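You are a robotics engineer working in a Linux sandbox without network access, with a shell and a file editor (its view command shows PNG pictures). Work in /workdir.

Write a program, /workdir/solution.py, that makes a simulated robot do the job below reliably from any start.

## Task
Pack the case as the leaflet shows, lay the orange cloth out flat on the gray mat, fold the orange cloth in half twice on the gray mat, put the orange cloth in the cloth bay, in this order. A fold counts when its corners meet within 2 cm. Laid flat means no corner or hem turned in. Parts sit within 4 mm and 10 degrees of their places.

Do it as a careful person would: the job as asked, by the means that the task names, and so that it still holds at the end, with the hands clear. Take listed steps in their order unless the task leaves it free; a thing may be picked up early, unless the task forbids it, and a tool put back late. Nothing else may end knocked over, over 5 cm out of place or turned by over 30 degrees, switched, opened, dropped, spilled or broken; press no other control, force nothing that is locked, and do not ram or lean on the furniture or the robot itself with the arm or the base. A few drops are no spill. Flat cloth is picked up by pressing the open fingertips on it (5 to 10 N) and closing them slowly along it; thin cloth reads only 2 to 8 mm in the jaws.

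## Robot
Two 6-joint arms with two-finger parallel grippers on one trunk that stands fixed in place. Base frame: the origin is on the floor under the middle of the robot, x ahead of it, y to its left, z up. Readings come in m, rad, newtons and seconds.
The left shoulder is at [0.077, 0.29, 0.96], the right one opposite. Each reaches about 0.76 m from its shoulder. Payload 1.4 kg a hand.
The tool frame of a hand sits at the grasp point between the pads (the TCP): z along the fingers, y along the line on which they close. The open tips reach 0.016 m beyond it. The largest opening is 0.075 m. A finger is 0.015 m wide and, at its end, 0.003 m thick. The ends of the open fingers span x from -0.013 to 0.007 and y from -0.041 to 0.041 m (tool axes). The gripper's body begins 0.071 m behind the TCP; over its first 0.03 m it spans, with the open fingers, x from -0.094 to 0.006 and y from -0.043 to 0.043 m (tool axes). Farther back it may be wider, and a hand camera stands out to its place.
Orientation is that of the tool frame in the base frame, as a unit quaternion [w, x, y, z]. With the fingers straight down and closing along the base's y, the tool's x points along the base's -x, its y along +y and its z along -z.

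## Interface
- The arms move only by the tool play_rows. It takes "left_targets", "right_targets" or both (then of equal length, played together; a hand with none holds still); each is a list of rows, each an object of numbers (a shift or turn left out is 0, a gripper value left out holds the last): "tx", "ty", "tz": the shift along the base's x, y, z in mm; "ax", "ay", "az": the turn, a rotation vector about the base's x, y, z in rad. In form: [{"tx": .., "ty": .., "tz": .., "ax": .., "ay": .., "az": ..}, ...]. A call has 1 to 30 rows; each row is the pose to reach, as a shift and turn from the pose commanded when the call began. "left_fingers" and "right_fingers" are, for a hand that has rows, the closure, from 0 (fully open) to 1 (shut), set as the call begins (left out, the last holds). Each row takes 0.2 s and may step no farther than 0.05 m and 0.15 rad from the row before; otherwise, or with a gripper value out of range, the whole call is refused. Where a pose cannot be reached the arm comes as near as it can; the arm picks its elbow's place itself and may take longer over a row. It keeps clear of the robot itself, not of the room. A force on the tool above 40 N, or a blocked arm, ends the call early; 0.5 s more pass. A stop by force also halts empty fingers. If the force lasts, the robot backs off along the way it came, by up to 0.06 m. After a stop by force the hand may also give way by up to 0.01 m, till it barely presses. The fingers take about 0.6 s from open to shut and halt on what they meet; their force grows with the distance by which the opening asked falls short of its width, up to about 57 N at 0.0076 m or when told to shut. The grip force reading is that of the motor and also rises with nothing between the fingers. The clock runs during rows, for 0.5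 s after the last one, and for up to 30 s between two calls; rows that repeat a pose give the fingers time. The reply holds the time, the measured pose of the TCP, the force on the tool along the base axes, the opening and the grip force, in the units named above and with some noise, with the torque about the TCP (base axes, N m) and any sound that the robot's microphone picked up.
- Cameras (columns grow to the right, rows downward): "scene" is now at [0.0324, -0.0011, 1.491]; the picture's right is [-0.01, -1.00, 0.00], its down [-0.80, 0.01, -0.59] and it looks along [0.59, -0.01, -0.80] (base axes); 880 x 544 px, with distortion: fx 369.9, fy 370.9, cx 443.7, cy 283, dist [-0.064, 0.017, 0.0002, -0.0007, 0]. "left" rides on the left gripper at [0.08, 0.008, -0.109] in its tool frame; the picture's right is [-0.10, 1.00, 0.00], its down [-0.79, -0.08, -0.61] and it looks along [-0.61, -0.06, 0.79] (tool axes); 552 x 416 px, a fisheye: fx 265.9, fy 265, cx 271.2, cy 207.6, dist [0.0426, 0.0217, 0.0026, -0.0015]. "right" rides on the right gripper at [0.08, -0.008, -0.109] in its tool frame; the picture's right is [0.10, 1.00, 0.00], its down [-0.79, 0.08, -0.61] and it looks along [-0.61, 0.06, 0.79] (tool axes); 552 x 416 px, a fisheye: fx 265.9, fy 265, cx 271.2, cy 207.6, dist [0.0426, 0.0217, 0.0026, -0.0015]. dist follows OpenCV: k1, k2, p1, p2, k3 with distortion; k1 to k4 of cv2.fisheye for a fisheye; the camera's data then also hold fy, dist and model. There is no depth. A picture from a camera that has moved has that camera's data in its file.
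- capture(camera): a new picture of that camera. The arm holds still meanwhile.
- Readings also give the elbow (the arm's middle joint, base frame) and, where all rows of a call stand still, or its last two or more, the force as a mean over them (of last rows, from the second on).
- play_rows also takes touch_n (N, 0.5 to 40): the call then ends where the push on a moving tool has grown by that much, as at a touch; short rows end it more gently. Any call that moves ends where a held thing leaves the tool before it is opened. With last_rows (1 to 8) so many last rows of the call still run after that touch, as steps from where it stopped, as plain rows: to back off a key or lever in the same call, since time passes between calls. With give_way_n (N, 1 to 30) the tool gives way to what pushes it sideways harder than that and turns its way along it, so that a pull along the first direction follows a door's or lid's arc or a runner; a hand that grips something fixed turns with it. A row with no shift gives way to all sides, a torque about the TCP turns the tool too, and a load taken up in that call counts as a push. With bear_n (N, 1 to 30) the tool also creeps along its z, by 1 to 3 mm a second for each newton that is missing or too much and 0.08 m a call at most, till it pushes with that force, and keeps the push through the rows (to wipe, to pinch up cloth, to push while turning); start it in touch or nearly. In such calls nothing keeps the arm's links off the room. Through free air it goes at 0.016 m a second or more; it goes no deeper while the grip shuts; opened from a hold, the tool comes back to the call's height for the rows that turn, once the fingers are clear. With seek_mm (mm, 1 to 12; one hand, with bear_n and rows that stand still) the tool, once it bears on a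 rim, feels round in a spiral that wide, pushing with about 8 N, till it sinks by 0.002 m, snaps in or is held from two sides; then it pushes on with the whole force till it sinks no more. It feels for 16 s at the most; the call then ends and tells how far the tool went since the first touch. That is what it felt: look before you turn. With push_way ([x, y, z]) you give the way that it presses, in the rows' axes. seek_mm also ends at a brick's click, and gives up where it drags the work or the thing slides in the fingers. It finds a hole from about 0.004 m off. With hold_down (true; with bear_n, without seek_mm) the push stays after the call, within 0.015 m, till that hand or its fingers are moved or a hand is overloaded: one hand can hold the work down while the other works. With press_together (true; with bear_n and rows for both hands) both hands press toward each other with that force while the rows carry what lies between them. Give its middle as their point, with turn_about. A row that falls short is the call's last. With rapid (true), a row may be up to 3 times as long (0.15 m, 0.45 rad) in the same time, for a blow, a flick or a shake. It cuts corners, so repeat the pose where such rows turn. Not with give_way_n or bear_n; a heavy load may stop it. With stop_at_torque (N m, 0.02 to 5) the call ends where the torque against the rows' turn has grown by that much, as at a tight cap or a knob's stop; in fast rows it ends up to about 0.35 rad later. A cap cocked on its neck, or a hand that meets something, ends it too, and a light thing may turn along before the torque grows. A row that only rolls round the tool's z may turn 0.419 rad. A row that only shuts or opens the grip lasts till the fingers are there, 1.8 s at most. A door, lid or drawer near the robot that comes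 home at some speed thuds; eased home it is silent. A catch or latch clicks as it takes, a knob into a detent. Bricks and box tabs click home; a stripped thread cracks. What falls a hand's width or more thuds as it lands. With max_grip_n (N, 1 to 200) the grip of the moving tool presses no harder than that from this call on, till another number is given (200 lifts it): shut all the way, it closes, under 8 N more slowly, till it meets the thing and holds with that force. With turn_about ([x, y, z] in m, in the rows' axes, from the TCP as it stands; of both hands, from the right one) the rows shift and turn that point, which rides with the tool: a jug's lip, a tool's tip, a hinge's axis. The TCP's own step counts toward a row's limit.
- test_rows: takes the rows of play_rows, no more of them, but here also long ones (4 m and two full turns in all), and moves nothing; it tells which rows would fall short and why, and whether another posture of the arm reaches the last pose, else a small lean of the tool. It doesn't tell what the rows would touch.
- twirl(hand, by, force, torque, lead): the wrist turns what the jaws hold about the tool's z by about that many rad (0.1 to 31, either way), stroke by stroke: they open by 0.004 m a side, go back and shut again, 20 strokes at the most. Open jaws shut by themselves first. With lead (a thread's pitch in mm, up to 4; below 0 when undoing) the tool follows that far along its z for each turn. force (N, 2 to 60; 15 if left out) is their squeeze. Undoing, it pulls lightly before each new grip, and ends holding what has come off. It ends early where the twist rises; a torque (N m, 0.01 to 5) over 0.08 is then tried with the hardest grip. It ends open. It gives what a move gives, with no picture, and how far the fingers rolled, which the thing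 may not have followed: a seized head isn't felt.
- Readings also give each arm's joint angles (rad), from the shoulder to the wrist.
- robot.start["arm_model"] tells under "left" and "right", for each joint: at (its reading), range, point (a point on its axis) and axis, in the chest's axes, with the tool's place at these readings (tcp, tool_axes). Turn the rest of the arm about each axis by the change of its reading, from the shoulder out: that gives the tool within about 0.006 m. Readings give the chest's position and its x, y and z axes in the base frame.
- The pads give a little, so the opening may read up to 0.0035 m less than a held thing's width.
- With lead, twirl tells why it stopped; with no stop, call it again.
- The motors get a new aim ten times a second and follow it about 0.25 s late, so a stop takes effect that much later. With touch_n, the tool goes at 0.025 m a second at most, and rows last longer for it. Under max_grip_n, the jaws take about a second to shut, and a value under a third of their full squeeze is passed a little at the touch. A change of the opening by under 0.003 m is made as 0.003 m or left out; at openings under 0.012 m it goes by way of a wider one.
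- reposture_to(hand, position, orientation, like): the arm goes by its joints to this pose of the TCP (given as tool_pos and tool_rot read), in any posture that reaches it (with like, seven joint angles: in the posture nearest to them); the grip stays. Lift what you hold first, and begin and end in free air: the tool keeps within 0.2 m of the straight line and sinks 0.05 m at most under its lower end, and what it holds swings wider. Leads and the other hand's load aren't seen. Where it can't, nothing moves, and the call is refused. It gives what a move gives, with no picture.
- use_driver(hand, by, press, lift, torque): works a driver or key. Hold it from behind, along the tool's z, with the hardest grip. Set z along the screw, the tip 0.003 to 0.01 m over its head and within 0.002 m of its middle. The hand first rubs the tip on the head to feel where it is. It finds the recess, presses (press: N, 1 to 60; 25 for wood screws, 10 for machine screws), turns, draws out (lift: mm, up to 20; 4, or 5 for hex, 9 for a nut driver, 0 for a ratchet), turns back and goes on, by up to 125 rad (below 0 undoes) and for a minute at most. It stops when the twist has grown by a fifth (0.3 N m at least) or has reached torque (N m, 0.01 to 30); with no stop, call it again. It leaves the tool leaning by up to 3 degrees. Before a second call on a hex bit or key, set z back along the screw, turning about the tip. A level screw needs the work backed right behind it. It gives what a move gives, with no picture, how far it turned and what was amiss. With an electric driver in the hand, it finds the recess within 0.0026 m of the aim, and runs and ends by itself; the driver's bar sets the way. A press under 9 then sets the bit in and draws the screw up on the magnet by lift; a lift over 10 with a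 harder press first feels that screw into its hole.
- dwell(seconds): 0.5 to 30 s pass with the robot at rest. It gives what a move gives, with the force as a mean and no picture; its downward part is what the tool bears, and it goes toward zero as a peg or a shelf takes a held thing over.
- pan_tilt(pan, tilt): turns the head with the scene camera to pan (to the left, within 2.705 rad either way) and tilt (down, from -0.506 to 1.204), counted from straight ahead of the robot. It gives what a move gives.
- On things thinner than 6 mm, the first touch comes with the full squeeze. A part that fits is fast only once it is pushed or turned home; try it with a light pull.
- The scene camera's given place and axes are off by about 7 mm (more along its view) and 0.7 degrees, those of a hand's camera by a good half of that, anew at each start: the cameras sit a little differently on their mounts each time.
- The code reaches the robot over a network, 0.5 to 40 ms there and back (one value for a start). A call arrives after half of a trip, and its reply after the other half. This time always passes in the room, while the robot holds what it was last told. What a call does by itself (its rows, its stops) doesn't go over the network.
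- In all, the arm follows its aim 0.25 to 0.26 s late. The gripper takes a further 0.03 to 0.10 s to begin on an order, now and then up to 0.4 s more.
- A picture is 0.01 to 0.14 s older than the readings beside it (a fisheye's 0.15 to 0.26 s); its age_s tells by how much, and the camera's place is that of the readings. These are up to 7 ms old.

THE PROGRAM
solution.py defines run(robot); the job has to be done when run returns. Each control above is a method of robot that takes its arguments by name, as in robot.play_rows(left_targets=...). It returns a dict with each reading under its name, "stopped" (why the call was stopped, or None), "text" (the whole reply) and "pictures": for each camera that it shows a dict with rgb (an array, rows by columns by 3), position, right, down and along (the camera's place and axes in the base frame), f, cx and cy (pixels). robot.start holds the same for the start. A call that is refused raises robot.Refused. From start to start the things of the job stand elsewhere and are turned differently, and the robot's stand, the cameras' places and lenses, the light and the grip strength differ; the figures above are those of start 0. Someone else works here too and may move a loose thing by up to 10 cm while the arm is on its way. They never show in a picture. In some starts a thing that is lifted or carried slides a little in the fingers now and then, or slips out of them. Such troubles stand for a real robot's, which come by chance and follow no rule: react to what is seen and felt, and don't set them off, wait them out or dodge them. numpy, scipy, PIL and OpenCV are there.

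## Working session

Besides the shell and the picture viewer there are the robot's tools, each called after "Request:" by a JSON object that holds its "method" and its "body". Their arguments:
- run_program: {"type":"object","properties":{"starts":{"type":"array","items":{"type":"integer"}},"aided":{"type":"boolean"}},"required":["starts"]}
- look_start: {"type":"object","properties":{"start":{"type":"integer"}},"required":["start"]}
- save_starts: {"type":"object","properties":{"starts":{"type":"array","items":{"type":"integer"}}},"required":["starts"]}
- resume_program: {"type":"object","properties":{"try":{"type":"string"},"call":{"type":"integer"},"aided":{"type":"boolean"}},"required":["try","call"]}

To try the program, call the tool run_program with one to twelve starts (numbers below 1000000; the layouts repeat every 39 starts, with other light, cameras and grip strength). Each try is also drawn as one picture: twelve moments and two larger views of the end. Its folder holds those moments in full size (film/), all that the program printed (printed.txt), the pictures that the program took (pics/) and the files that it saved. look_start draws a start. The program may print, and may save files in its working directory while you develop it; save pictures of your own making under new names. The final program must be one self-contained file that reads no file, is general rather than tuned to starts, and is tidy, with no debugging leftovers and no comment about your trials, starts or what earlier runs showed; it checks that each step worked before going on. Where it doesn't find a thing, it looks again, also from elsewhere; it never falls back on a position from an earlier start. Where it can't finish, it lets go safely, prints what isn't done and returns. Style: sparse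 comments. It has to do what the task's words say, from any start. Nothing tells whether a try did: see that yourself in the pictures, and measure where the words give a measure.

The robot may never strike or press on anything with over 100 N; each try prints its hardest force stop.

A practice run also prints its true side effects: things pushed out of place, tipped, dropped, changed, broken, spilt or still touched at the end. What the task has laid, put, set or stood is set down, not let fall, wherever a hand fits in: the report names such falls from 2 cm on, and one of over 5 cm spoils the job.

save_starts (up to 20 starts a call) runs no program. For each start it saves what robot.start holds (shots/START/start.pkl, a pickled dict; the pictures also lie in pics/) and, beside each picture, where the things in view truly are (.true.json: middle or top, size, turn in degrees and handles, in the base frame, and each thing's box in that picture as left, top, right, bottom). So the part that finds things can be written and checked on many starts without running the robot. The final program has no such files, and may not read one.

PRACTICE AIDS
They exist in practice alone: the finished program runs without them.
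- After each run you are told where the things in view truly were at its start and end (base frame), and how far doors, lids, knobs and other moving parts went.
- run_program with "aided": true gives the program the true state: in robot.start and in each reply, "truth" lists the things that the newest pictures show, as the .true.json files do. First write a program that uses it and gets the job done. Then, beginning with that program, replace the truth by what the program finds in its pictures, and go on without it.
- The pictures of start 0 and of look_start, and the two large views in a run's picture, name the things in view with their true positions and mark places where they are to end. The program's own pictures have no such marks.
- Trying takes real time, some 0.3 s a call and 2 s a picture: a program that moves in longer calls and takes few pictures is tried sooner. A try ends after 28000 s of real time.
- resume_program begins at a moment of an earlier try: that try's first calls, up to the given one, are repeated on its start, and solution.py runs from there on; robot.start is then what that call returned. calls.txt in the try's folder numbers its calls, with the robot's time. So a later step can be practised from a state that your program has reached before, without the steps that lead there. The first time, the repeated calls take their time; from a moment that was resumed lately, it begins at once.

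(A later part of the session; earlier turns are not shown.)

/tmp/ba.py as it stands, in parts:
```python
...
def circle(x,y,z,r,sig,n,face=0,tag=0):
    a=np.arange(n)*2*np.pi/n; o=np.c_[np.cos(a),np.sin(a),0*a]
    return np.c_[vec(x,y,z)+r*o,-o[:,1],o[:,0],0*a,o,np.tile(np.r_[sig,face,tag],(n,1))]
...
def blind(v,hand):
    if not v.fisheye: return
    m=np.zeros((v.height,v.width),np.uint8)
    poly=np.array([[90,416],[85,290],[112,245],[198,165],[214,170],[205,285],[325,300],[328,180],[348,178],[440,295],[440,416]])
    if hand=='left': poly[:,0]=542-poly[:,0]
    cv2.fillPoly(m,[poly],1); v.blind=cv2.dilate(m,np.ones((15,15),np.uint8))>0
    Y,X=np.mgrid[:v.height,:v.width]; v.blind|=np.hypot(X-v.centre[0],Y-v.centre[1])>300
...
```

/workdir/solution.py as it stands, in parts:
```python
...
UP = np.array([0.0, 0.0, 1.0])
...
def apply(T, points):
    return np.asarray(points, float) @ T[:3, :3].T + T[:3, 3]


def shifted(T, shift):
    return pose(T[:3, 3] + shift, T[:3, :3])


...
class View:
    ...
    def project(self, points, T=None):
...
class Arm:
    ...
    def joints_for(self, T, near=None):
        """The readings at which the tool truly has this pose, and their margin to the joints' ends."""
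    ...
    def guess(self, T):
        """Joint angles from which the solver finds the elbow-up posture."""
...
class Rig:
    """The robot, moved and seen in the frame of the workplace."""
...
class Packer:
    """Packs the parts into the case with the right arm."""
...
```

Request:
{"method": "run_program", "body": {"starts": [0,35,33,11]}}

```text
start 0: the program ran to its end; ended at 440 s after 308 calls; force stops 0; side effects: none; picture: runs/011_start0/film.png
truly, at the start (base frame, m): splicing block middle [0.3, -0.381, 0.764], turned 5.0 degrees; leader roll middle [0.418, -0.372, 0.757], turned 75.0 degrees; leader roll middle [0.411, -0.461, 0.753], turned 178.0 degrees; splicing roll middle [0.31, -0.53, 0.748], turned -111.0 degrees; head brush middle [0.58, -0.435, 0.784], turned 35.0 degrees; oil bottle middle [0.572, -0.343, 0.786], turned -160.0 degrees; head cleaner bottle middle [0.491, -0.483, 0.778], turned -9.0 degrees; swab tube middle [0.572, -0.527, 0.779], turned 74.0 degrees; orange cloth middle [0.459, 0.244, 0.753], its own corners [[0.447, 0.353, 0.746], [0.47, 0.293, 0.741], [0.539, 0.15, 0.746], [0.383, 0.254, 0.741]], 29% lying open; gray mat top [0.445, 0.14, 0.74], turned -90.0 degrees; cloth bay top [0.508, -0.182, 0.753], turned -90.0 degrees; case board middle [0.445, -0.26, 0.744], turned -90.0 degrees; tape care case middle [0.445, -0.182, 0.774], turned -90.0 degrees
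truly, at the end (base frame, m): splicing block middle [0.326, -0.24, 0.768], turned 90.0 degrees; leader roll middle [0.326, -0.115, 0.779], turned 134.0 degrees; leader roll middle [0.325, -0.114, 0.795], turned -141.0 degrees; splicing roll middle [0.327, -0.175, 0.779], turned -37.0 degrees; head brush middle [0.389, -0.258, 0.788], turned 39.0 degrees; oil bottle middle [0.388, -0.165, 0.79], turned -145.0 degrees; head cleaner bottle middle [0.388, -0.113, 0.791], turned 36.0 degrees; swab tube middle [0.389, -0.213, 0.792], turned 163.0 degrees; orange cloth middle [0.459, 0.244, 0.753], its own corners [[0.447, 0.353, 0.746], [0.47, 0.293, 0.741], [0.539, 0.15, 0.746], [0.383, 0.254, 0.741]], 29% lying open; gray mat top [0.445, 0.14, 0.74], turned -90.0 degrees; cloth bay top [0.509, -0.182, 0.753], turned -90.0 degrees

start 35: the program ran to its end; ended at 473 s after 345 calls; force stops 0; side effects: none; picture: runs/011_start35/film.png
truly, at the start (base frame, m): splicing block middle [0.459, -0.424, 0.764], turned -54.0 degrees; leader roll middle [0.365, -0.576, 0.748], turned -30.0 degrees; leader roll middle [0.291, -0.551, 0.748], turned 4.0 degrees; splicing roll middle [0.246, -0.44, 0.757], turned -20.0 degrees; head brush middle [0.412, -0.542, 0.75], turned 1.0 degrees; oil bottle middle [0.516, -0.422, 0.786], turned 9.0 degrees; head cleaner bottle middle [0.372, -0.403, 0.787], turned -74.0 degrees; swab tube middle [0.535, -0.558, 0.779], turned -32.0 degrees; orange cloth middle [0.346, 0.196, 0.755], its own corners [[0.345, 0.312, 0.743], [0.368, 0.236, 0.741], [0.418, 0.099, 0.743], [0.278, 0.21, 0.741]], 28% lying open; gray mat top [0.395, 0.09, 0.74], turned -90.0 degrees; cloth bay top [0.458, -0.232, 0.753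], turned -90.0 degrees; case board middle [0.395, -0.31, 0.744], turned -90.0 degrees; tape care case middle [0.395, -0.232, 0.774], turned -90.0 degrees
truly, at the end (base frame, m): splicing block middle [0.275, -0.291, 0.768], turned -90.0 degrees; leader roll middle [0.276, -0.166, 0.779], turned 31.0 degrees; leader roll middle [0.276, -0.166, 0.795], turned 31.0 degrees; splicing roll middle [0.277, -0.225, 0.779], turned 57.0 degrees; head brush middle [0.338, -0.309, 0.788], turned 7.0 degrees; oil bottle middle [0.338, -0.214, 0.79], turned 19.0 degrees; head cleaner bottle middle [0.338, -0.163, 0.791], turned -33.0 degrees; swab tube middle [0.338, -0.264, 0.792], turned 59.0 degrees; orange cloth middle [0.346, 0.196, 0.755], its own corners [[0.345, 0.312, 0.743], [0.368, 0.236, 0.741], [0.418, 0.099, 0.743], [0.278, 0.21, 0.741]], 28% lying open; gray mat top [0.395, 0.09, 0.74], turned -90.0 degrees; cloth bay top [0.459, -0.233, 0.753], turned -90.0 degrees
solution.py:1301: RuntimeWarning: invalid value encountered in arccos
  tilt = np.arccos(min(-T[2, 2], 1.0))

start 33: the program ran to its end; ended at 476 s after 340 calls; force stops 0; side effects: none; picture: runs/011_start33/film.png
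truly, at the start (base frame, m): splicing block middle [0.289, -0.465, 0.751], turned -8.0 degrees; leader roll middle [0.307, -0.332, 0.757], turned -90.0 degrees; leader roll middle [0.227, -0.332, 0.757], turned -90.0 degrees; splicing roll middle [0.277, -0.525, 0.748], turned 130.0 degrees; head brush middle [0.337, -0.501, 0.775], turned -47.0 degrees; oil bottle middle [0.334, -0.406, 0.786], turned 78.0 degrees; head cleaner bottle middle [0.459, -0.37, 0.787], turned 124.0 degrees; swab tube middle [0.478, -0.501, 0.779], turned -132.0 degrees; orange cloth middle [0.319, 0.226, 0.754], its own corners [[0.321, 0.34, 0.741], [0.332, 0.266, 0.741], [0.402, 0.136, 0.741], [0.24, 0.218, 0.741]], 30% lying open; gray mat top [0.345, 0.14, 0.74], turned -90.0 degrees; cloth bay top [0.408, -0.182, 0.753], turned -90.0 degrees; case board middle [0.345, -0.26, 0.744], turned -90.0 degrees; tape care case middle [0.345, -0.182, 0.774], turned -90.0 degrees; case leaflet middle [0.664, 0.015, 0.873], turned -89.0 degrees; blue t-shirt middle [0.635, -0.446, 0.775], its own corners (two of the hem, then the upper outer ends) [[0.63, -0.527, 0.742], [0.612, -0.451, 0.741], [0.733, -0.43, 0.741], [0.562, -0.507, 0.743]], the middle of its top edge [0.688, -0.354, 0.742], 17% lying open
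truly, at the end (base frame, m): splicing block middle [0.226, -0.24, 0.768], turned -90.0 degrees; leader roll middle [0.228, -0.114, 0.779], turned -30.0 degrees; leader roll middle [0.228, -0.113, 0.795], turned -45.0 degrees; splicing roll middle [0.227, -0.174, 0.779], turned -157.0 degrees; head brush middle [0.29, -0.257, 0.788], turned -32.0 degrees; oil bottle middle [0.289, -0.165, 0.79], turned 105.0 degrees; head cleaner bottle middle [0.289, -0.113, 0.791], turned 168.0 degrees; swab tube middle [0.289, -0.214, 0.792], turned -62.0 degrees; orange cloth middle [0.319, 0.226, 0.754], its own corners [[0.321, 0.34, 0.741], [0.332, 0.266, 0.741], [0.402, 0.136, 0.741], [0.24, 0.218, 0.741]], 30% lying open; gray mat top [0.345, 0.14, 0.74], turned -90.0 degrees; cloth bay top [0.409, -0.182, 0.753], turned -90.0 degrees

start 11: the program ran to its end; ended at 102 s after 46 calls; force stops 0; side effects: none; picture: runs/011_start11/film.png
truly, at the start (base frame, m): splicing block middle [0.434, -0.67, 0.755], turned 62.0 degrees; leader roll middle [0.207, -0.484, 0.757], turned 75.0 degrees; leader roll middle [0.252, -0.6, 0.756], turned 1.0 degrees; splicing roll middle [0.301, -0.478, 0.757], turned 39.0 degrees; head brush middle [0.297, -0.68, 0.775], turned 38.0 degrees; oil bottle middle [0.369, -0.494, 0.786], turned 21.0 degrees; head cleaner bottle middle [0.481, -0.498, 0.787], turned -90.0 degrees; swab tube middle [0.492, -0.585, 0.788], turned 2.0 degrees; orange cloth middle [0.332, 0.11, 0.757], its own corners [[0.339, 0.215, 0.741], [0.339, 0.137, 0.74], [0.395, -0.011, 0.741], [0.249, 0.132, 0.741]], 31% lying open; gray mat top [0.345, -0.01, 0.74], turned -90.0 degrees; cloth bay top [0.408, -0.332, 0.753], turned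 -90.0 degrees; case board middle [0.345, -0.41, 0.744], turned -90.0 degrees; tape care case middle [0.345, -0.332, 0.774], turned -90.0 degrees; case leaflet middle [0.664, -0.058, 0.873], turned -84.0 degrees
truly, at the end (base frame, m): splicing block middle [0.434, -0.67, 0.755], turned 62.0 degrees; leader roll middle [0.207, -0.484, 0.757], turned 75.0 degrees; leader roll middle [0.252, -0.6, 0.756], turned 1.0 degrees; splicing roll middle [0.301, -0.477, 0.757], turned 39.0 degrees; head brush middle [0.297, -0.68, 0.775], turned 38.0 degrees; oil bottle middle [0.369, -0.494, 0.786], turned 21.0 degrees; head cleaner bottle middle [0.481, -0.498, 0.787], turned -90.0 degrees; swab tube middle [0.492, -0.585, 0.788], turned 2.0 degrees; orange cloth middle [0.332, 0.11, 0.757], its own corners [[0.339, 0.215, 0.741], [0.339, 0.137, 0.74], [0.395, -0.011, 0.741], [0.249, 0.132, 0.741]], 31% lying open; gray mat top [0.345, -0.01, 0.74], turned -90.0 degrees; cloth bay top [0.409, -0.332, 0.753], turned -90.0 degrees; case board middle [0.345, -0.41, 0.744], turned -90.0 degrees; tape care case middle [0.345, -0.332, 0.774], turned -90.0 degrees; blue t-shirt middle [0.635, -0.596, 0.775], its own corners (two of the hem, then the upper outer ends) [[0.63, -0.677, 0.742], [0.612, -0.601, 0.741], [0.733, -0.58, 0.741], [0.562, -0.657, 0.743]], the middle of its top edge [0.688, -0.504, 0.742], 17% lying open
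~~~~~^^^^^^^^^^^^^^^^^^^^^^^^^^^^^^^^^^^^^^^^^^^^
  File "solution.py", line 1662, in insert
    self.travel(shifted(goal, (part.mouth + 0.014 - goal[2, 3]) * UP) @ inverse(self.held))
    ~~~~~~~~~~~^^^^^^^^^^^^^^^^^^^^^^^^^^^^^^^^^^^^^^^^^^^^^^^^^^^^^^^^^^^^^^^^^^^^^^^^^^^^
  File "solution.py", line 1474, in travel
    across = rig.swing(arm, end if arm.ease(end) > -0.06 else lifted(T, OPEN, self.load), start=path[-1])
  File "solution.py", line 750, in swing
    raise Unfinished("a pose is out of the %s arm's reach" % arm.name)
<run_path>.Unfinished: a pose is out of the right arm's reach
```

```bash
cd /workdir; grep wall runs/011*/log.txt; grep "^\[" runs/011_start0/log.txt | cut -c1-150 | sed -n 9,75p; grep "^\[" runs/011_start11/log.txt | cut -c1-170 | sed -n 9,30p
```

```text
runs/011_start0/log.txt:[308 440s] wall 912.3589
runs/011_start11/log.txt:[46 102s] wall 132.4671
runs/011_start33/log.txt:[340 476s] wall 1000.0382
runs/011_start35/log.txt:[345 473s] wall 1058.5135
[26 49s] plan splicing roll 0.1772 [[0.311, -0.529, 0.76, 0.0, -0.78], [0.329, -0.178, 0.793, 0.0, 1.307]] blocked 0
[28 79s] near splicing roll [-0.4814 -0.6672  0.0659] 0.7216 0.6025 1.0000 True
[30 81s] near splicing roll [-0.8109 -0.6009 -0.1067] 0.5830 0.3941 1.0000 True
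[31 83s]    line up [ 1.9544  0.2111 -0.3684 -2.6394 -1.044  -0.3975]
[32 84s]    line up [ 1.1493 -0.6549  0.4901  2.5702 -3.1887  0.0205]
[33 86s] grip 0.0386 0.0400 57.2000 [-0.8685  0.283  -0.6175 -5.9103  0.4133 -0.0343]
[34 86s] anchor splicing roll [-0.1383 -0.0624  0.0273 -0.0063 -0.1103  0.0044] 0.3260 0.3675 True
[36 91s]    still 0.4732 28 True
[36 91s]    slid? 0.5000 [  2.1511  -0.0266   4.4744   0.3796 211.6823  -0.3439]
[37 92s]    line up [-0.3477 -0.4158 -0.2214 -1.2773 -3.3471 -0.0507]
[38 94s]    line up [-0.4982  1.1226  0.9421  3.5401 -0.3106 -6.1596]
[39 96s]    line up [ 0.6496  1.2311 -0.594   1.078   2.4316  2.6191]
[40 97s]    line up [-1.0326  0.0197 -0.7065 -2.8369  3.3881 -0.7605]
[41 97s]    still 0.7143 28 True
[41 97s] miss [-0.3402 -1.0304 -0.7866 -1.2799  2.7151  0.    ]
[42 99s]    line up [-0.0006  0.4259 -1.3515 -0.2812  2.9074  0.3874]
[43 101s]    line up [ 0.1416  1.1772  2.0745  3.1706 -3.8886 -1.4733]
[44 102s]    line up [-1.5861 -0.2986 -0.4891 -1.3523  0.4636 -1.3766]
[45 104s]    line up [ 0.4012 -1.3296 -0.9217 -3.6654  2.2162  0.6145]
[46 104s]    still 0.6753 28 True
[46 104s]    slid? 0.5338 [-0.1666 -0.008   0.3124 -0.5938  4.6826  0.0308]
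[46 104s] miss [ 0.7456 -2.0515 -0.9513 -3.6174  3.4335  0.    ]
[47 106s]    line up [-0.4721 -0.5595  0.4854 -0.3409  1.0324 -2.9117]
[48 107s]    line up [ 0.8301  0.5793 -0.7779  4.6178 -4.2096  2.4068]
[49 109s]    line up [-0.1869 -0.3422 -1.594  -2.3675  2.2401 -0.8681]
[50 110s]    line up [-0.7513  1.01    1.8451 -3.2521  4.7316 -4.0544]
[51 110s]    still 0.7143 28 True
[51 110s] miss [-0.575   0.2907  1.4944 -2.7936  3.7689  0.    ]
[52 112s] pushed [ 0.3567  0.1781  0.0411 -5.9572 -1.2852 -0.    ] [-0.04  1.04  1.7 ]
[54 113s]    still 0.7143 28 True
[54 113s] down -0.1471 -0.0438 [-0.18  0.41  2.72]
[58 117s] sits splicing roll [ 0.0126 -0.0696 -0.0082  3.2593 -2.1556  0.0043] 0.6656 0.7288 1.0000
[60 117s] plan red leader roll 0.0302 [[0.419, -0.373, 0.769, 0.0, -0.253], [0.328, -0.118, 0.793, 0.0, 1.045]] blocked 0
[62 120s] near red leader roll [ 0.3595 -0.1546  0.1349] 0.5838 0.4524 1.0000 True
[64 122s] near red leader roll [ 0.2673 -0.0314 -0.0489] 0.4780 0.5476 1.0000 True
[65 124s]    line up [-1.1041  0.471  -0.8317  0.8522  1.8139  2.6804]
[66 125s] grip 0.0467 0.0480 57.3000 [ 1.0092 -0.505   0.4251  0.7988 -2.084   0.6671]
[67 125s] anchor red leader roll [-0.1616  0.1417 -0.0945 -0.0213  0.0009  0.0018] 0.1624 0.4127 True
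[69 130s]    still 0.7097 31 True
[70 132s]    line up [-1.0198  0.4824 -1.3123 -0.3086 -0.9619  0.1485]
[71 133s]    line up [-1.9983 -0.1163  0.5538 -4.1679  3.9788 -0.0309]
[72 135s]    line up [ 0.2398  0.0504  0.6314  4.6817 -0.7893 -5.3636]
[73 135s]    still 0.6774 31 True
[73 135s]    slid? 0.7419 [-0.2897  0.0042  0.5083 -0.1336 -9.6396 -0.0181]
[73 135s] miss [ 0.8484 -0.8529  0.9183  4.3644 -3.4776 -0.    ]
[74 136s]    line up [-2.0651  1.2695  0.2153  3.2419  2.0603 -0.8987]
[75 138s]    line up [-0.0538  1.0134  1.3854  2.2114  1.3611 -2.1217]
[76 140s]    line up [ 1.4075 -0.7864 -0.5898 -0.4219  0.7452  3.9329]
[77 141s]    line up [-0.4768 -1.66   -2.1358 -3.9782  1.9664 -0.0035]
[78 141s]    still 0.6774 31 True
[78 141s]    slid? 0.7419 [ -0.5103   0.001    0.715   -0.0091 -30.2303   0.0771]
[78 141s] miss [ 0.1532 -2.1832 -2.3401 -3.802   1.462   0.    ]
[79 143s]    line up [ 0.3045  0.7918  0.3996  0.6665  3.9985 -0.7531]
[80 145s]    line up [-1.2269  0.2157  0.1436 -0.2262  5.885  -3.9444]
[81 146s]    line up [-1.1191 -0.6632  0.6474 -0.9     0.4232 -2.2463]
[82 148s]    line up [-0.1192  0.0822  1.4497  2.1193 -6.2523  4.6058]
[83 148s]    still 0.6452 31 True
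[83 148s]    slid? 0.6774 [ -0.4664  -0.0491   0.6082   0.2285 -23.6119   0.0116]
[83 148s] miss [ 0.0209  0.1368  0.7936  4.2005 -5.1329 -0.    ]
[84 150s] pushed [-0.6282 -0.4454 -0.6777  1.4688 -5.7041 -0.    ] [0.35 0.56 1.46]
[86 152s]    still 0.6452 31 True
[86 152s]    slid? 0.6230 [-0.2458  0.0078  0.3345  0.6191 -2.8961  0.0031]
[86 152s] down -0.0404 0.5786 [0.1  0.71 4.14]
[90 155s] sits red leader roll [-0.3567 -0.161  -0.1558  2.3593 -0.4164 -0.002 ] 0.3219 0.4615 1.0000
[92 155s] plan splicing block 0.2616 [[0.301, -0.382, 0.784, 0.0, 0.076], [0.329, -0.243, 0.79, 0.0, 1.569]] blocked 0
[94 159s] near splicing block [-0.4899  0.0259  0.3585] 0.6770 0.4848 1.0000 True
[96 161s] near splicing block [-0.4764 -0.2181  0.0526] 0.2554 0.6793 1.0000 True
[27 52s] plan splicing roll 0.4571 [[0.309, -0.48, 0.769, 0.0, -2.328], [0.231, -0.328, 0.793, 0.0, -0.519]] blocked 1
[29 52s] plan splicing roll 0.4635 [[0.309, -0.48, 0.769, 0.0, -2.328], [0.231, -0.327, 0.793, 0.0, -0.78]] blocked 0
[31 82s] near splicing roll [0.618  0.5302 0.2561] 0.5567 0.5784 1.0000 True
[33 84s] near splicing roll [-0.2143  0.0142  0.0384] 0.5297 0.3963 1.0000 True
[34 86s]    line up [ 0.828  -1.4291  0.5506 -4.8712 -2.7183 -2.2142]
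[35 88s]    line up [-0.2939  0.9091 -1.0564  4.3902  3.6855 -0.5962]
[36 89s] grip 0.0384 0.0400 58.5000 [-0.737   0.0895 -0.3695 -0.8987  1.8389  0.6901]
[37 89s] anchor splicing roll [-0.4319 -0.4154 -0.0943  0.0116 -0.0632 -0.0015] 0.4906 0.3995 True
[39 92s]    still 0.8611 36 True
[40 94s]    line up [ 1.5928 -1.2539 -0.3569 -0.6558 -3.5982  1.1429]
[41 96s]    line up [-1.9158  1.1485  0.3774  1.6605  1.3337 -0.5904]
[42 97s]    line up [-0.9637  0.0848 -1.7106 -0.2192  0.3906 -2.3231]
[46 102s] Traceback (most recent call last):
[46 102s] wall 132.4671
```

```bash
cd /workdir && for s in 0 35 33; do grep -E "anchor|pushed|depth|down|SETB|slid|sits|not as" runs/011_start$s/log.txt | cut -c1-130 | sed -E 's/([0-9]\.[0-9])[0-9]+/\1/g; s/ +/ /g' | tr '\n' ';' | sed 's/;\[[0-9]* [0-9]*s\] anchor/\n&/g'; echo; echo; done
```

```text
[34 86s] anchor splicing roll [-0.1 -0.0 0.0 -0.0 -0.1 0.0] 0.3 0.3 True;[36 91s] slid? 0.5 [ 2.1 -0.0 4.4 0.3 211.6 -0.3];[46 104s] slid? 0.5 [-0.1 -0.0 0.3 -0.5 4.6 0.0];[52 112s] pushed [ 0.3 0.1 0.0 -5.9 -1.2 -0. ] [-0.0 1.0 1.7 ];[54 113s] down -0.1 -0.0 [-0.1 0.4 2.7];[58 117s] sits splicing roll [ 0.0 -0.0 -0.0 3.2 -2.1 0.0] 0.6 0.7 1.0
;[67 125s] anchor red leader roll [-0.1 0.1 -0.0 -0.0 0.0 0.0] 0.1 0.4 True;[73 135s] slid? 0.7 [-0.2 0.0 0.5 -0.1 -9.6 -0.0];[78 141s] slid? 0.7 [ -0.5 0.0 0.7 -0.0 -30.2 0.0];[83 148s] slid? 0.6 [ -0.4 -0.0 0.6 0.2 -23.6 0.0];[84 150s] pushed [-0.6 -0.4 -0.6 1.4 -5.7 -0. ] [0.3 0.5 1.4];[86 152s] slid? 0.6 [-0.2 0.0 0.3 0.6 -2.8 0.0];[86 152s] down -0.0 0.5 [0.1 0.7 4.1];[90 155s] sits red leader roll [-0.3 -0.1 -0.1 2.3 -0.4 -0.0 ] 0.3 0.4 1.0
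;[99 164s] anchor splicing block [ 0.0 -0.0 0.0 0.0 -0.0 -1.5] 0.1 0.5 True;[106 176s] slid? 0.6 [ -0.3 0.0 1.1 -0.0 -29.6 0.0];[115 187s] slid? 0.6 [ -0.9 0.0 1.5 0.6 -33.2 0.6];[116 189s] pushed [-0.3 0.4 -0.9 0.9 1.9 2.1] [0.1 0.4 1.1];[118 190s] down -0.4 -0.2 [0.6 1.4 1.0];[122 194s] sits splicing block [-0.2 -0.1 -0.1 -2.9 -3.4 -0.8] 0.1 0.5 1.0
;[131 206s] anchor oil bottle [-0.8 0.2 0.6 0.1 0.0 -0.0] 0.4 0.6 False;[148 231s] pushed [-1.3 0.2 0.2 -4.9 -1.1 -0. ] [0.5 0.6 1.5];[150 232s] slid? 0.5 [ -0.2 0.0 -0.1 -0.6 -12.7 1.1];[150 232s] down -0.7 0.1 [0.4 0.2 2.2];[154 236s] sits oil bottle [ 0.2 -0.4 -0.2 2.3 -8.7 0.0 ] 0.6 0.5 1.0
;[163 249s] anchor head brush [ 0.0 -0.1 0.1 -0.2 0.0 0.1] 0.5 0.4 False;[178 270s] slid? 0.7 [ 0.3 -0.0 -1.6 -0.1 9.2 0.2 ];[179 272s] pushed [ 0.8 0.8 1.2 2.6 -4.2 0. ] [-0.2 0.5 1.8];[181 273s] slid? 0.4 [-0.3 0.0 -0.4 -0.1 -4.7 0.2];[181 273s] down -0.8 -0.6 [0.5 0.4 1.9];[185 277s] sits head brush [-0.2 -0.2 -0.4 1.6 -9.2 0.0 ] 0.6 0.6 1.0
;[197 291s] anchor green leader roll [-0.6 0.1 0.4 -0.0 -0.0 0.0] 0.0 0.4 False;[199 296s] slid? 0.6 [-0.4 -0.0 0.7 1.2 -4.7 -1.4];[204 303s] slid? 0.6 [ -0.2 -0.0 0.6 0.9 -16.7 -1.1];[209 309s] slid? 0.5 [ 0.1 0.1 0.2 1.6 -7.9 -2.0];[211 311s] slid? 0.7 [ -0.2 0.1 0.8 1.3 -15.5 -1.5];[212 313s] pushed [-0.4 -0.4 0.7 -1.1 5.5 -0. ] [0.9 0.7 1.2];[214 314s] slid? 0.4 [ -2.4 0.0 3.7 -0.1 -92.9 0.1];[214 314s] down -0.7 -0.4 [-0.0 1.0 3.5];[218 318s] sits green leader roll [-0.2 0.3 -0.3 -1.0 -3.3 -0.0] 0.6 0.4 1.0
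;[228 336s] anchor swab tube [ 0.1 0.1 0.1 -0.0 0.0 0.0] 0.0 0.0 False;[230 342s] slid? 1.0 [-0.5 -0.0 0.2 0.2 44.3 -0.6];[246 363s] pushed [-0.3 -0.0 -6.3 -0.5 -1.9 -0. ] [-1.8 -0.8 7.8];[247 363s] depth 2.3 [-0.2 0.2 2.3 -0.1 -2.5 1.7]
;[247 363s] anchor swab tube [-1.6 -0.0 -1.7 -0.0 0.0 0.0] 0.5 0.5 True;[256 374s] pushed [ 0.5 0.2 -8.9 -1.4 -0.5 -0. ] [-2.8 -1.1 11.5];[257 374s] depth -0.0 [ 1.2 0.0 -0.0 -1.1 -1.1 0.5];[271 392s] pushed [-0.2 -0.7 -0.5 -3.9 2.8 0. ] [1. 1.5 1.8];[273 393s] slid? 0.5 [-0.8 0.1 5.1 1.3 76.2 -4.1];[273 393s] down 0.9 1.6 [0.3 0.8 2.5];[277 397s] sits swab tube [-0.1 -0.0 -0.2 1.5 -0.5 -0.0] 0.7 0.4 1.0
;[286 409s] anchor cleaner bottle [-0.1 0.1 0.0 0.1 0.0 -0.0] 0.5 0.4 True;[301 430s] pushed [-0.6 0.4 -0.2 0.1 -0.9 -0. ] [0.1 0.7 1.3];[303 431s] slid? 0.4 [ 0.1 0.0 -0.0 -1.0 3.6 0.6 ];[303 431s] down -0.1 0.8 [0.1 0.6 1.5];[307 435s] sits cleaner bottle [-0.0 0.2 0.2 -1.3 6.5 0.0] 0.4 0.6 1.0;

[33 82s] anchor splicing roll [ 0.1 -0.0 -0.0 -0.0 0.0 0.0] 0.2 0.3 True;[37 90s] slid? 0.4 [ 0.3 -0.0 -0.9 0.7 82.0 -0.2];[39 91s] slid? 0.4 [ 0.2 0.0 -0.7 1.7 85.3 -0.5];[40 93s] pushed [ 0.5 0.1 0.0 -3.0 -3.5 -0. ] [ 0.1 -0.0 1.9];[42 94s] slid? 0.3 [ 1.1 0.0 5.4 0.6 194.2 -0.4];[42 94s] down 0.0 0.3 [0.0 0.6 1.5 ];[46 98s] sits splicing roll [-0.0 0.2 0.0 -0.8 -2.8 -0.0] 0.7 0.7 1.0
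;[55 107s] anchor red leader roll [ 1.0 -0.1 -1.0 -0.0 0.0 0.0] 0.3 0.3 True;[57 113s] slid? 0.4 [-0.2 0.1 0.5 0.5 -8.5 -0.3];[73 134s] pushed [-0.4 -0.4 -0.2 -2.4 1.5 0. ] [-0.0 0.5 1.2 ];[75 136s] slid? 0.6 [ 0.2 0.0 -2.1 0.1 -52.5 -0.0];[75 136s] down 0.6 1.3 [-0.1 0.8 5.2 ];[79 139s] sits red leader roll [-0.3 -0.1 -0.2 0.3 0.4 -0.0 ] 0.3 0.3 1.0
;[88 149s] anchor splicing block [-0.1 -0.0 -0.3 -0.3 0.1 -0.7] 0.7 0.6 False;[90 153s] slid? 0.8 [ 1.2 -0.0 -1.6 -2.2 21.8 0.4];[100 166s] pushed [-0.3 0.0 -8.2 1.4 2.4 -4.4] [-1.1 3.0 11.5];[101 166s] depth 0.8 [ 0.7 0.2 0.8 0.0 -3.1 -3.9]
;[101 166s] anchor splicing block [ 0.7 -0.0 -1.2 -0.8 0.0 -1.6] 0.1 0.6 True;[118 188s] pushed [-0.3 -0.0 -8.5 0.1 1.7 -3.4] [-2.3 1.9 11.4];[119 188s] slid? 0.9 [ -0.1 -0.0 -0.1 0.3 -13.2 0.8];[119 188s] depth 0.4 [ 0.9 -0.5 0.4 12.6 -0.5 -1.9];[129 199s] pushed [-0.2 -0.1 -8.9 -1.3 2.1 -3.2] [-2.1 1.9 11.4];[130 199s] depth 0.2 [ 0.9 -0.2 0.2 -2.8 -0.3 -1.0];[135 205s] pushed [-0.4 -0.6 -7.8 -0.3 1.1 -1.9] [-1.8 1.9 11.1 ];[136 205s] slid? 0.7 [ -0.2 0.0 0.1 0.9 -67.9 2.7];[136 205s] depth 1.5 [ 0.6 -0.7 1.5 -2.1 -0.2 -4.0];[142 212s] slid? 0.8 [ -0.7 -0.0 0.0 -0.0 -36.2 -0.6];[150 222s] pushed [ -0.7 0.8 -10.3 2.1 -0.2 -1.9] [-1.8 0.4 15.4];[151 222s] depth -1.3 [-0.1 1.2 -1.3 2.9 -3.4 -0.5];[157 229s] slid? 0.9 [ 0.5 0.0 -0.1 0.5 36.8 -0.0];[160 233s] pushed [ -0.8 0.1 -10.1 -2.9 -5.9 -6.6] [-1.5 1.1 14.6];[161 233s] slid? 0.9 [ 0.6 -0.0 -0.4 0.3 26.5 -1.1];[161 233s] depth -1.2 [ -0.1 0.3 -1.2 -29.6 -9.2 -8.9];[168 242s] pushed [-1.4 0.1 -9.0 2.7 7.3 0.4] [-0.8 2.0 11.4];[169 242s] depth -0.0 [-0.4 0.3 -0.0 2.9 3.3 2.8];[180 256s] pushed [-0.1 -0.2 -0.8 -1.4 -0.1 -5.4] [-0.4 0.1 0.5];[182 257s] down 1.6 2.1 [-0.6 0.4 6.3];[186 261s] sits splicing block [-0.7 -0.0 -0.1 -7.3 -7.3 -1.2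] 0.4 0.7 1.0
;[195 273s] anchor oil bottle [-1.3 0.1 0.3 -0.0 -0.0 0.0] 0.3 0.5 False;[200 281s] pushed [-1.5 -0.2 -0.0 -0.3 -3.3 -0. ] [0.0 0.6 1.5];[202 282s] slid? 0.6 [ 4.5 -0.0 -0.7 1.3 101.1 -2.3 ];[202 282s] down -0.5 -0.3 [0.1 0.1 1.9];[206 286s] sits oil bottle [ 0.0 0.1 -0.1 -1.9 -3.8 0.0] 0.6 0.4 1.0
;[215 307s] anchor head brush [-0.4 -0.0 -0.1 -0.2 -0.0 -2.4] 0.5 0.4 False
;[233 332s] anchor head brush [-0.1 -0.2 0.4 1.9 -0.0 -1.8 ] 0.5 0.5 False;[236 341s] slid? 0.7 [-1.6 0.0 0.2 0.8 10.4 -3.3]
;[250 355s] anchor head brush [-1.0 -0.1 -0.6 -0.0 -0.0 0.0] 0.5 0.5 True;[258 366s] pushed [ 0.7 0.3 -0.9 -1.2 1.5 -0. ] [0. 0.6 1.7];[260 367s] slid? 0.3 [ 0.1 -0.0 -0.0 -0.7 5.2 0.4];[260 367s] down -0.1 -0.0 [0.1 0.6 3.3];[264 371s] sits head brush [-0.1 0.0 -0.0 9.3 1.5 0.0] 0.6 0.4 1.0
;[273 380s] anchor green leader roll [-0.3 -0.1 -0.3 -0.0 -0.0 -0.0] 0.0 0.2 True;[280 392s] slid? 0.5 [ 0.7 0.0 -0.8 -0.2 -3.0 -0.0 ];[284 396s] slid? 0.5 [ 0.7 -0.0 -0.7 0.2 8.9 -0.0];[285 398s] pushed [-0.4 -0.0 -0.1 0.9 -0.4 0. ] [0.0 0.3 1.6];[287 399s] slid? 0.6 [-0.5 0.0 1.0 0.5 4.6 -0.0];[287 399s] down -1.4 -0.9 [-0.3 0.1 3.8 ];[291 403s] sits green leader roll [ 0.0 -0.2 0.1 0.7 0.0 -0.0] 0.6 0.3 1.0
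;[300 416s] anchor swab tube [-0.7 -0.0 0.0 -0.0 -0.2 0.0] 0.5 0.4 False;[311 433s] pushed [-0.2 -0.2 -2.4 -5.4 -5.6 -0. ] [-1.1 -0.8 7.9 ];[312 433s] slid? 0.6 [ -0.7 -0.0 -2.2 -0.1 -57.5 0.1];[312 433s] depth 4.3 [-1.0 -2.8 4.3 -3.4 -1.6 -0.5];[314 435s] slid? 0.3 [ 0.1 0.0 0.1 0.4 7.9 -1.2];[314 435s] down 0.1 0.8 [0.8 0.2 2.1];[318 438s] sits swab tube [-0.1 0.3 -0.1 6.4 -3.0 -0.0] 0.7 0.3 1.0
;[327 448s] anchor cleaner bottle [ 0.0 -0.0 -0.6 0.1 0.2 0.0] 0.5 0.4 True;[329 452s] slid? 0.6 [-0.1 -0.0 4.5 0.8 2.4 -0.0];[334 458s] slid? 0.7 [-0.2 0.0 0.3 0.0 -0.5 0.0];[338 463s] pushed [0.0 0.4 0.1 0.2 0.7 0. ] [0.3 0.7 1.5];[340 465s] slid? 0.3 [-1.2 0.0 2.3 2.3 2.4 -0.0];[340 465s] down -0.1 0.0 [-0.6 0.8 3.1];[344 468s] sits cleaner bottle [-0.0 0.0 -0.1 1.9 -1.6 0.0] 0.5 0.4 1.0;

[36 89s] anchor splicing roll [-0.4 -0.2 0.1 0.0 0.0 -0.0] 0.6 0.3 False;[38 94s] slid? 0.5 [-0.1 -0.1 0.2 -0.9 1.2 0.0 ];[43 101s] slid? 0.5 [-0.0 -0.1 0.0 -0.0 7.3 0.0];[49 109s] pushed [ 0.7 -0.5 -10.1 -1.6 -3.4 -0. ] [-1.6 -2.2 13.3];[50 109s] slid? 0.5 [ 1.0 -0.0 -0.8 1.0 37.8 -0.1 ];[50 109s] depth -1.9 [ 0.8 -0.2 -1.9 -3.0 -5.8 2.7]
;[50 109s] anchor splicing roll [-1.1 -0.1 1.9 0.0 0.0 -0.0] 0.6 0.4 True;[67 131s] pushed [ 1.3 -0.5 -0.5 2.2 -8.5 -0. ] [-0.1 0.5 1.3];[69 132s] slid? 0.7 [-0.3 0.0 0.3 0.6 -6.7 0.0];[69 132s] down 1.7 1.3 [0.2 0.1 1.5];[73 136s] sits splicing roll [ 0.1 0.2 0.0 -2.2 -1.0 0.0] 0.7 0.7 1.0
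;[82 145s] anchor red leader roll [ 0.1 0.0 -0.0 0.0 0.0 0.0] 0.3 0.5 True;[84 150s] slid? 0.6 [ 1.3 0.1 -1.5 0.6 27.0 -0.0];[89 156s] slid? 0.7 [ 1.4 0.1 -1.6 1.2 30.7 -0.1];[94 163s] slid? 0.6 [-0.0 -0.0 -0.0 0.2 3.2 0.0];[95 164s] pushed [ 0.2 -0.0 -0.3 -3.4 1.7 0. ] [-0.0 -0.0 1.4];[97 166s] down 10.2 10.7 [ 1.0 -4.2 12.2];[99 171s] slid? 0.5 [ -5.5 0.3 -0.4 2.9 130.7 -2.0];[99 171s] down 2.1 3.1 [-2.5 -2.4 4.1];[103 175s] sits red leader roll [ 0.2 0.6 0.1 1.3 -0.5 -0.0] 0.5 0.3 1.0
;[112 184s] anchor splicing block [ 0.1 0.0 0.2 -0.1 -0.0 -0.9] 0.7 0.5 False;[114 191s] slid? 0.8 [ 1.5 0. -1.2 0.1 46.4 -0.5 ]
;[131 211s] anchor splicing block [-1.2 0.0 1.5 -0.4 0.3 -0.5] 0.0 0.3 False
;[151 238s] anchor splicing block [-0.0 0.0 0.3 -0.0 0.0 1.2] 0.4 0.6 False;[170 267s] pushed [-1.5 0.5 -8.3 -2.9 3.1 -1.8] [-3.0 0.1 15.8];[171 267s] depth 0.7 [-1.3 1.4 0.7 -6.0 -1.8 -1.0]
;[171 267s] anchor splicing block [ 0.1 -0.0 -0.7 -0.0 -0.0 0.0] 0.1 0.6 True;[178 276s] pushed [-0.0 -0.8 -1.2 -1.6 2.8 -0.3] [ 0.0 -0.1 0.8];[180 278s] down -0.3 -0.1 [-0.4 -0.0 1.8];[184 281s] sits splicing block [ -0.9 0.0 0.0 2.2 -11.5 -1.8] 0.3 0.7 1.0
;[193 292s] anchor oil bottle [-0.3 -0.0 -0.1 0.0 0.0 -0.0] 0.4 0.4 True;[210 316s] pushed [0.6 0.6 0.8 0.0 1.2 0. ] [0.5 0.4 1.3];[212 317s] slid? 0.6 [-0.3 0.0 0.1 -0.6 -3.9 -0.0];[212 317s] down -0.1 0.3 [-0.2 0.4 1.6];[216 321s] sits oil bottle [-0.4 -0.0 -0.1 5.7 -0.2 0.0] 0.6 0.4 1.0
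;[226 332s] anchor head brush [-0.0 -0.2 -0.0 -0.0 -0.0 0.0] 0.6 0.2 False;[228 336s] slid? 0.8 [ 0.1 0.0 0.0 -0.4 5.8 0.0 ];[237 347s] slid? 0.8 [-0.2 -0.0 -2.1 -1.2 52.3 0.3];[242 354s] slid? 0.5 [ 0.5 0.1 -0.9 1.2 7.3 -0.3];[243 356s] pushed [-0.3 -1.6 1.9 -0.2 -2.6 -0. ] [ 0.2 -0.7 1.7];[245 357s] slid? 0.4 [-0.5 -0.0 -0.5 -0.3 -1.7 0.1];[245 357s] down 2.0 2.5 [0.1 0.1 5.9];[249 360s] sits head brush [ -0.1 0.1 -0.1 -12.7 -1.1 0.0] 0.7 0.5 1.0
;[258 369s] anchor green leader roll [-0.3 -0.0 0.3 0.0 -0.0 0.0 ] 0.2 0.4 True;[260 373s] slid? 0.5 [ 0.6 0.1 -0.6 2.2 20.9 1.2];[264 378s] slid? 0.5 [ 0.6 0.0 -0.5 1.6 19.3 0.9];[265 380s] pushed [ 0.1 -0.8 -0.5 0.5 -2.8 -0. ] [ 0.0 -0.0 1.5];[267 381s] slid? 0.6 [ 0.6 0.0 -0.5 2.2 22.3 1.1];[267 381s] down -0.3 0.4 [-0.0 0.2 3.3];[271 384s] sits green leader roll [-0.0 0.3 0.0 -0.5 -2.0 -0.0] 0.6 0.2 1.0
;[280 397s] anchor swab tube [-0.4 0.3 0.3 -0.0 -0.0 0.0] 0.6 0.4 False;[287 408s] slid? 0.5 [ 0.4 -0.0 -0.3 0.3 2.7 -0.3 ];[292 414s] slid? 0.5 [ 1.2 -0.1 -0.7 -0.4 15.2 0.5];[297 421s] slid? 0.6 [-0.4 -0.0 0.1 -0.7 -8.3 0.9];[298 423s] pushed [ 1.0 1.9 -7.8 0.6 0.1 0. ] [-4.6 -0.3 13.9];[299 423s] slid? 0.4 [-0.3 0.0 0.0 0.1 -5.9 -0.2];[299 423s] depth 4.3 [-1.4 -0.5 4.4 -5.1 7.7 -7.4];[301 425s] slid? 0.5 [-0.1 0.0 0.0 -0.3 -2.7 0.4];[301 425s] down 15.1 15.6 [-4.6 -1.0 24.2];[303 430s] slid? 0.1 [-2.0 -0.0 1.5 -0.3 0.2 0.4];[303 430s] down -1.6 -0.9 [ 0.3 -0.6 4.8];[307 433s] sits swab tube [ 0.0 0.1 -0.4 3.7 -18.6 -0.0] 0.7 0.5 1.0
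;[319 447s] anchor cleaner bottle [-0.2 0.1 0.1 0.0 0.0 -0.0] 0.6 0.3 False;[332 466s] pushed [-1.0 -0.6 -2.3 0.6 -1.2 -0. ] [-0.3 0.2 1.3];[333 466s] slid? 0.4 [ -1.6 0.1 0.7 -4.5 -46.6 1.7];[333 466s] depth 7.1 [-0.7 -0.3 7.1 2.1 -3.8 0.1];[335 468s] slid? 0.3 [ 2.8 -0.0 0.4 2.8 55.8 -2.3];[335 468s] down -1.2 -0.5 [0.1 0.4 1.6];[339 472s] sits cleaner bottle [-0.1 -0.1 -0.0 0.9 4.3 0.0] 0.6 0.5 1.0;
```

```bash
cd /workdir && cat > /tmp/dbg.py <<'E'
import sys,pickle,os,numpy as np,cv2
run=os.path.abspath(sys.argv[1]); src=open(run+'/solution.py').read(); os.makedirs('/tmp/rp'+run[-2:],exist_ok=True); os.chdir('/tmp/rp'+run[-2:])
G={'__name__':'x'}; exec(compile(src,'sol','exec'),G)
start,rec=pickle.load(open(run+'/rec.pkl','rb'))
np.set_printoptions(precision=3,suppress=True,linewidth=200)
class R:
    Refused=KeyError
    def __init__(s): s.start=start; s.i=0
    def __getattr__(s,n):
        def g(**k):
            r=rec[s.i]; s.i+=1; assert r[0]==n,(r[0],n,s.i); return r[2]
        return g
globals().update({k:v for k,v in G.items() if not k.startswith('__') and k!='run'})
exec(open(sys.argv[2]).read())
G['run'](R())
E
cat > /tmp/h1.py <<'E'
old=Rig.swing
def sw(self,arm,T,*a,**k):
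    try: return old(self,arm,T,*a,**k)
    except Unfinished:
        print(T,arm.guess(T),arm.joints_for(T),arm.chain.limits.T)
        for dz in (0,-.02,-.04,-.06,-.08): print(dz,arm.joints_for(shifted(T,dz*UP)))
        raise
Rig.swing=sw
E
cat > /tmp/h2.py <<'E'
old=Packer.anchor; ims=[]
def an(self,part,view,z):
    old(self,part,view,z)
    if part.name in('splicing block','swab tube'):
        im=cv2.resize(np.where(view.blind[...,None],view.rgb//2+np.uint8([0,0,60]),view.rgb),None,fx=3,fy=3,interpolation=cv2.INTER_CUBIC)
        for p in view.project(apply(view.tool@self.held,part.shape.hull[::3])): cv2.circle(im,tuple(int(v) for v in p*3+1),1,(0,255,0),-1)
        ims.append(im[200:900,450:1200]); cv2.imwrite('/workdir/v/an%s_%d.png'%(sys.argv[1][-1],len(ims)),ims[-1][...,::-1])
        if len(ims)==int(sys.argv[3]): os._exit(0)
Packer.anchor=an
E
python3 /tmp/dbg.py runs/011_start11 /tmp/h1.py | head -20; (python3 /tmp/dbg.py runs/011_start0 /tmp/h2.py 2 & python3 /tmp/dbg.py runs/011_start35 /tmp/h2.py 2; wait); python3 -c "
import cv2,numpy as np
I=[cv2.imread('v/an%s.png'%n) for n in ('0_1','0_2','5_1','5_2')]
cv2.imwrite('v/a.png',cv2.resize(np.vstack([np.hstack(I[:2]),np.hstack(I[2:])]),None,fx=.8,fy=.8,interpolation=cv2.INTER_AREA))"
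```

```text
[[ 1.     0.006 -0.002  0.234]
 [ 0.006 -1.     0.001 -0.329]
 [-0.002 -0.001 -1.     0.88 ]
 [ 0.     0.     0.     1.   ]] [-0.221  0.4    1.6    1.     1.571  2.914] (array([-0.295, -0.662,  2.644,  1.091,  1.553,  2.359]), -1.0) [[-2.583 -1.536  0.035 -1.536  0.035 -2.059]
 [ 3.019  2.059  3.054  1.536  3.107  2.059]]
0 (array([-0.295, -0.662,  2.644,  1.091,  1.553,  2.359]), -1.0)
-0.02 (array([-0.295, -0.636,  2.717,  0.993,  1.553,  2.359]), -1.0)
-0.04 (array([-0.295, -0.596,  2.785,  0.883,  1.553,  2.359]), -1.0)
-0.06 (array([-0.295, -0.535,  2.85 ,  0.758,  1.553,  2.359]), -1.0)
-0.08 (array([-0.295, -0.449,  2.91 ,  0.613,  1.553,  2.359]), -1.0)
Traceback (most recent call last):
  File "sol", line 1758, in run
  File "sol", line 1774, in experiment
  File "sol", line 1704, in pack
  File "sol", line 1688, in carry
  File "sol", line 1662, in insert
  File "sol", line 1474, in travel
  File "<string>", line 3, in sw
  File "sol", line 750, in swing
x.Unfinished: a pose is out of the right arm's reach
```

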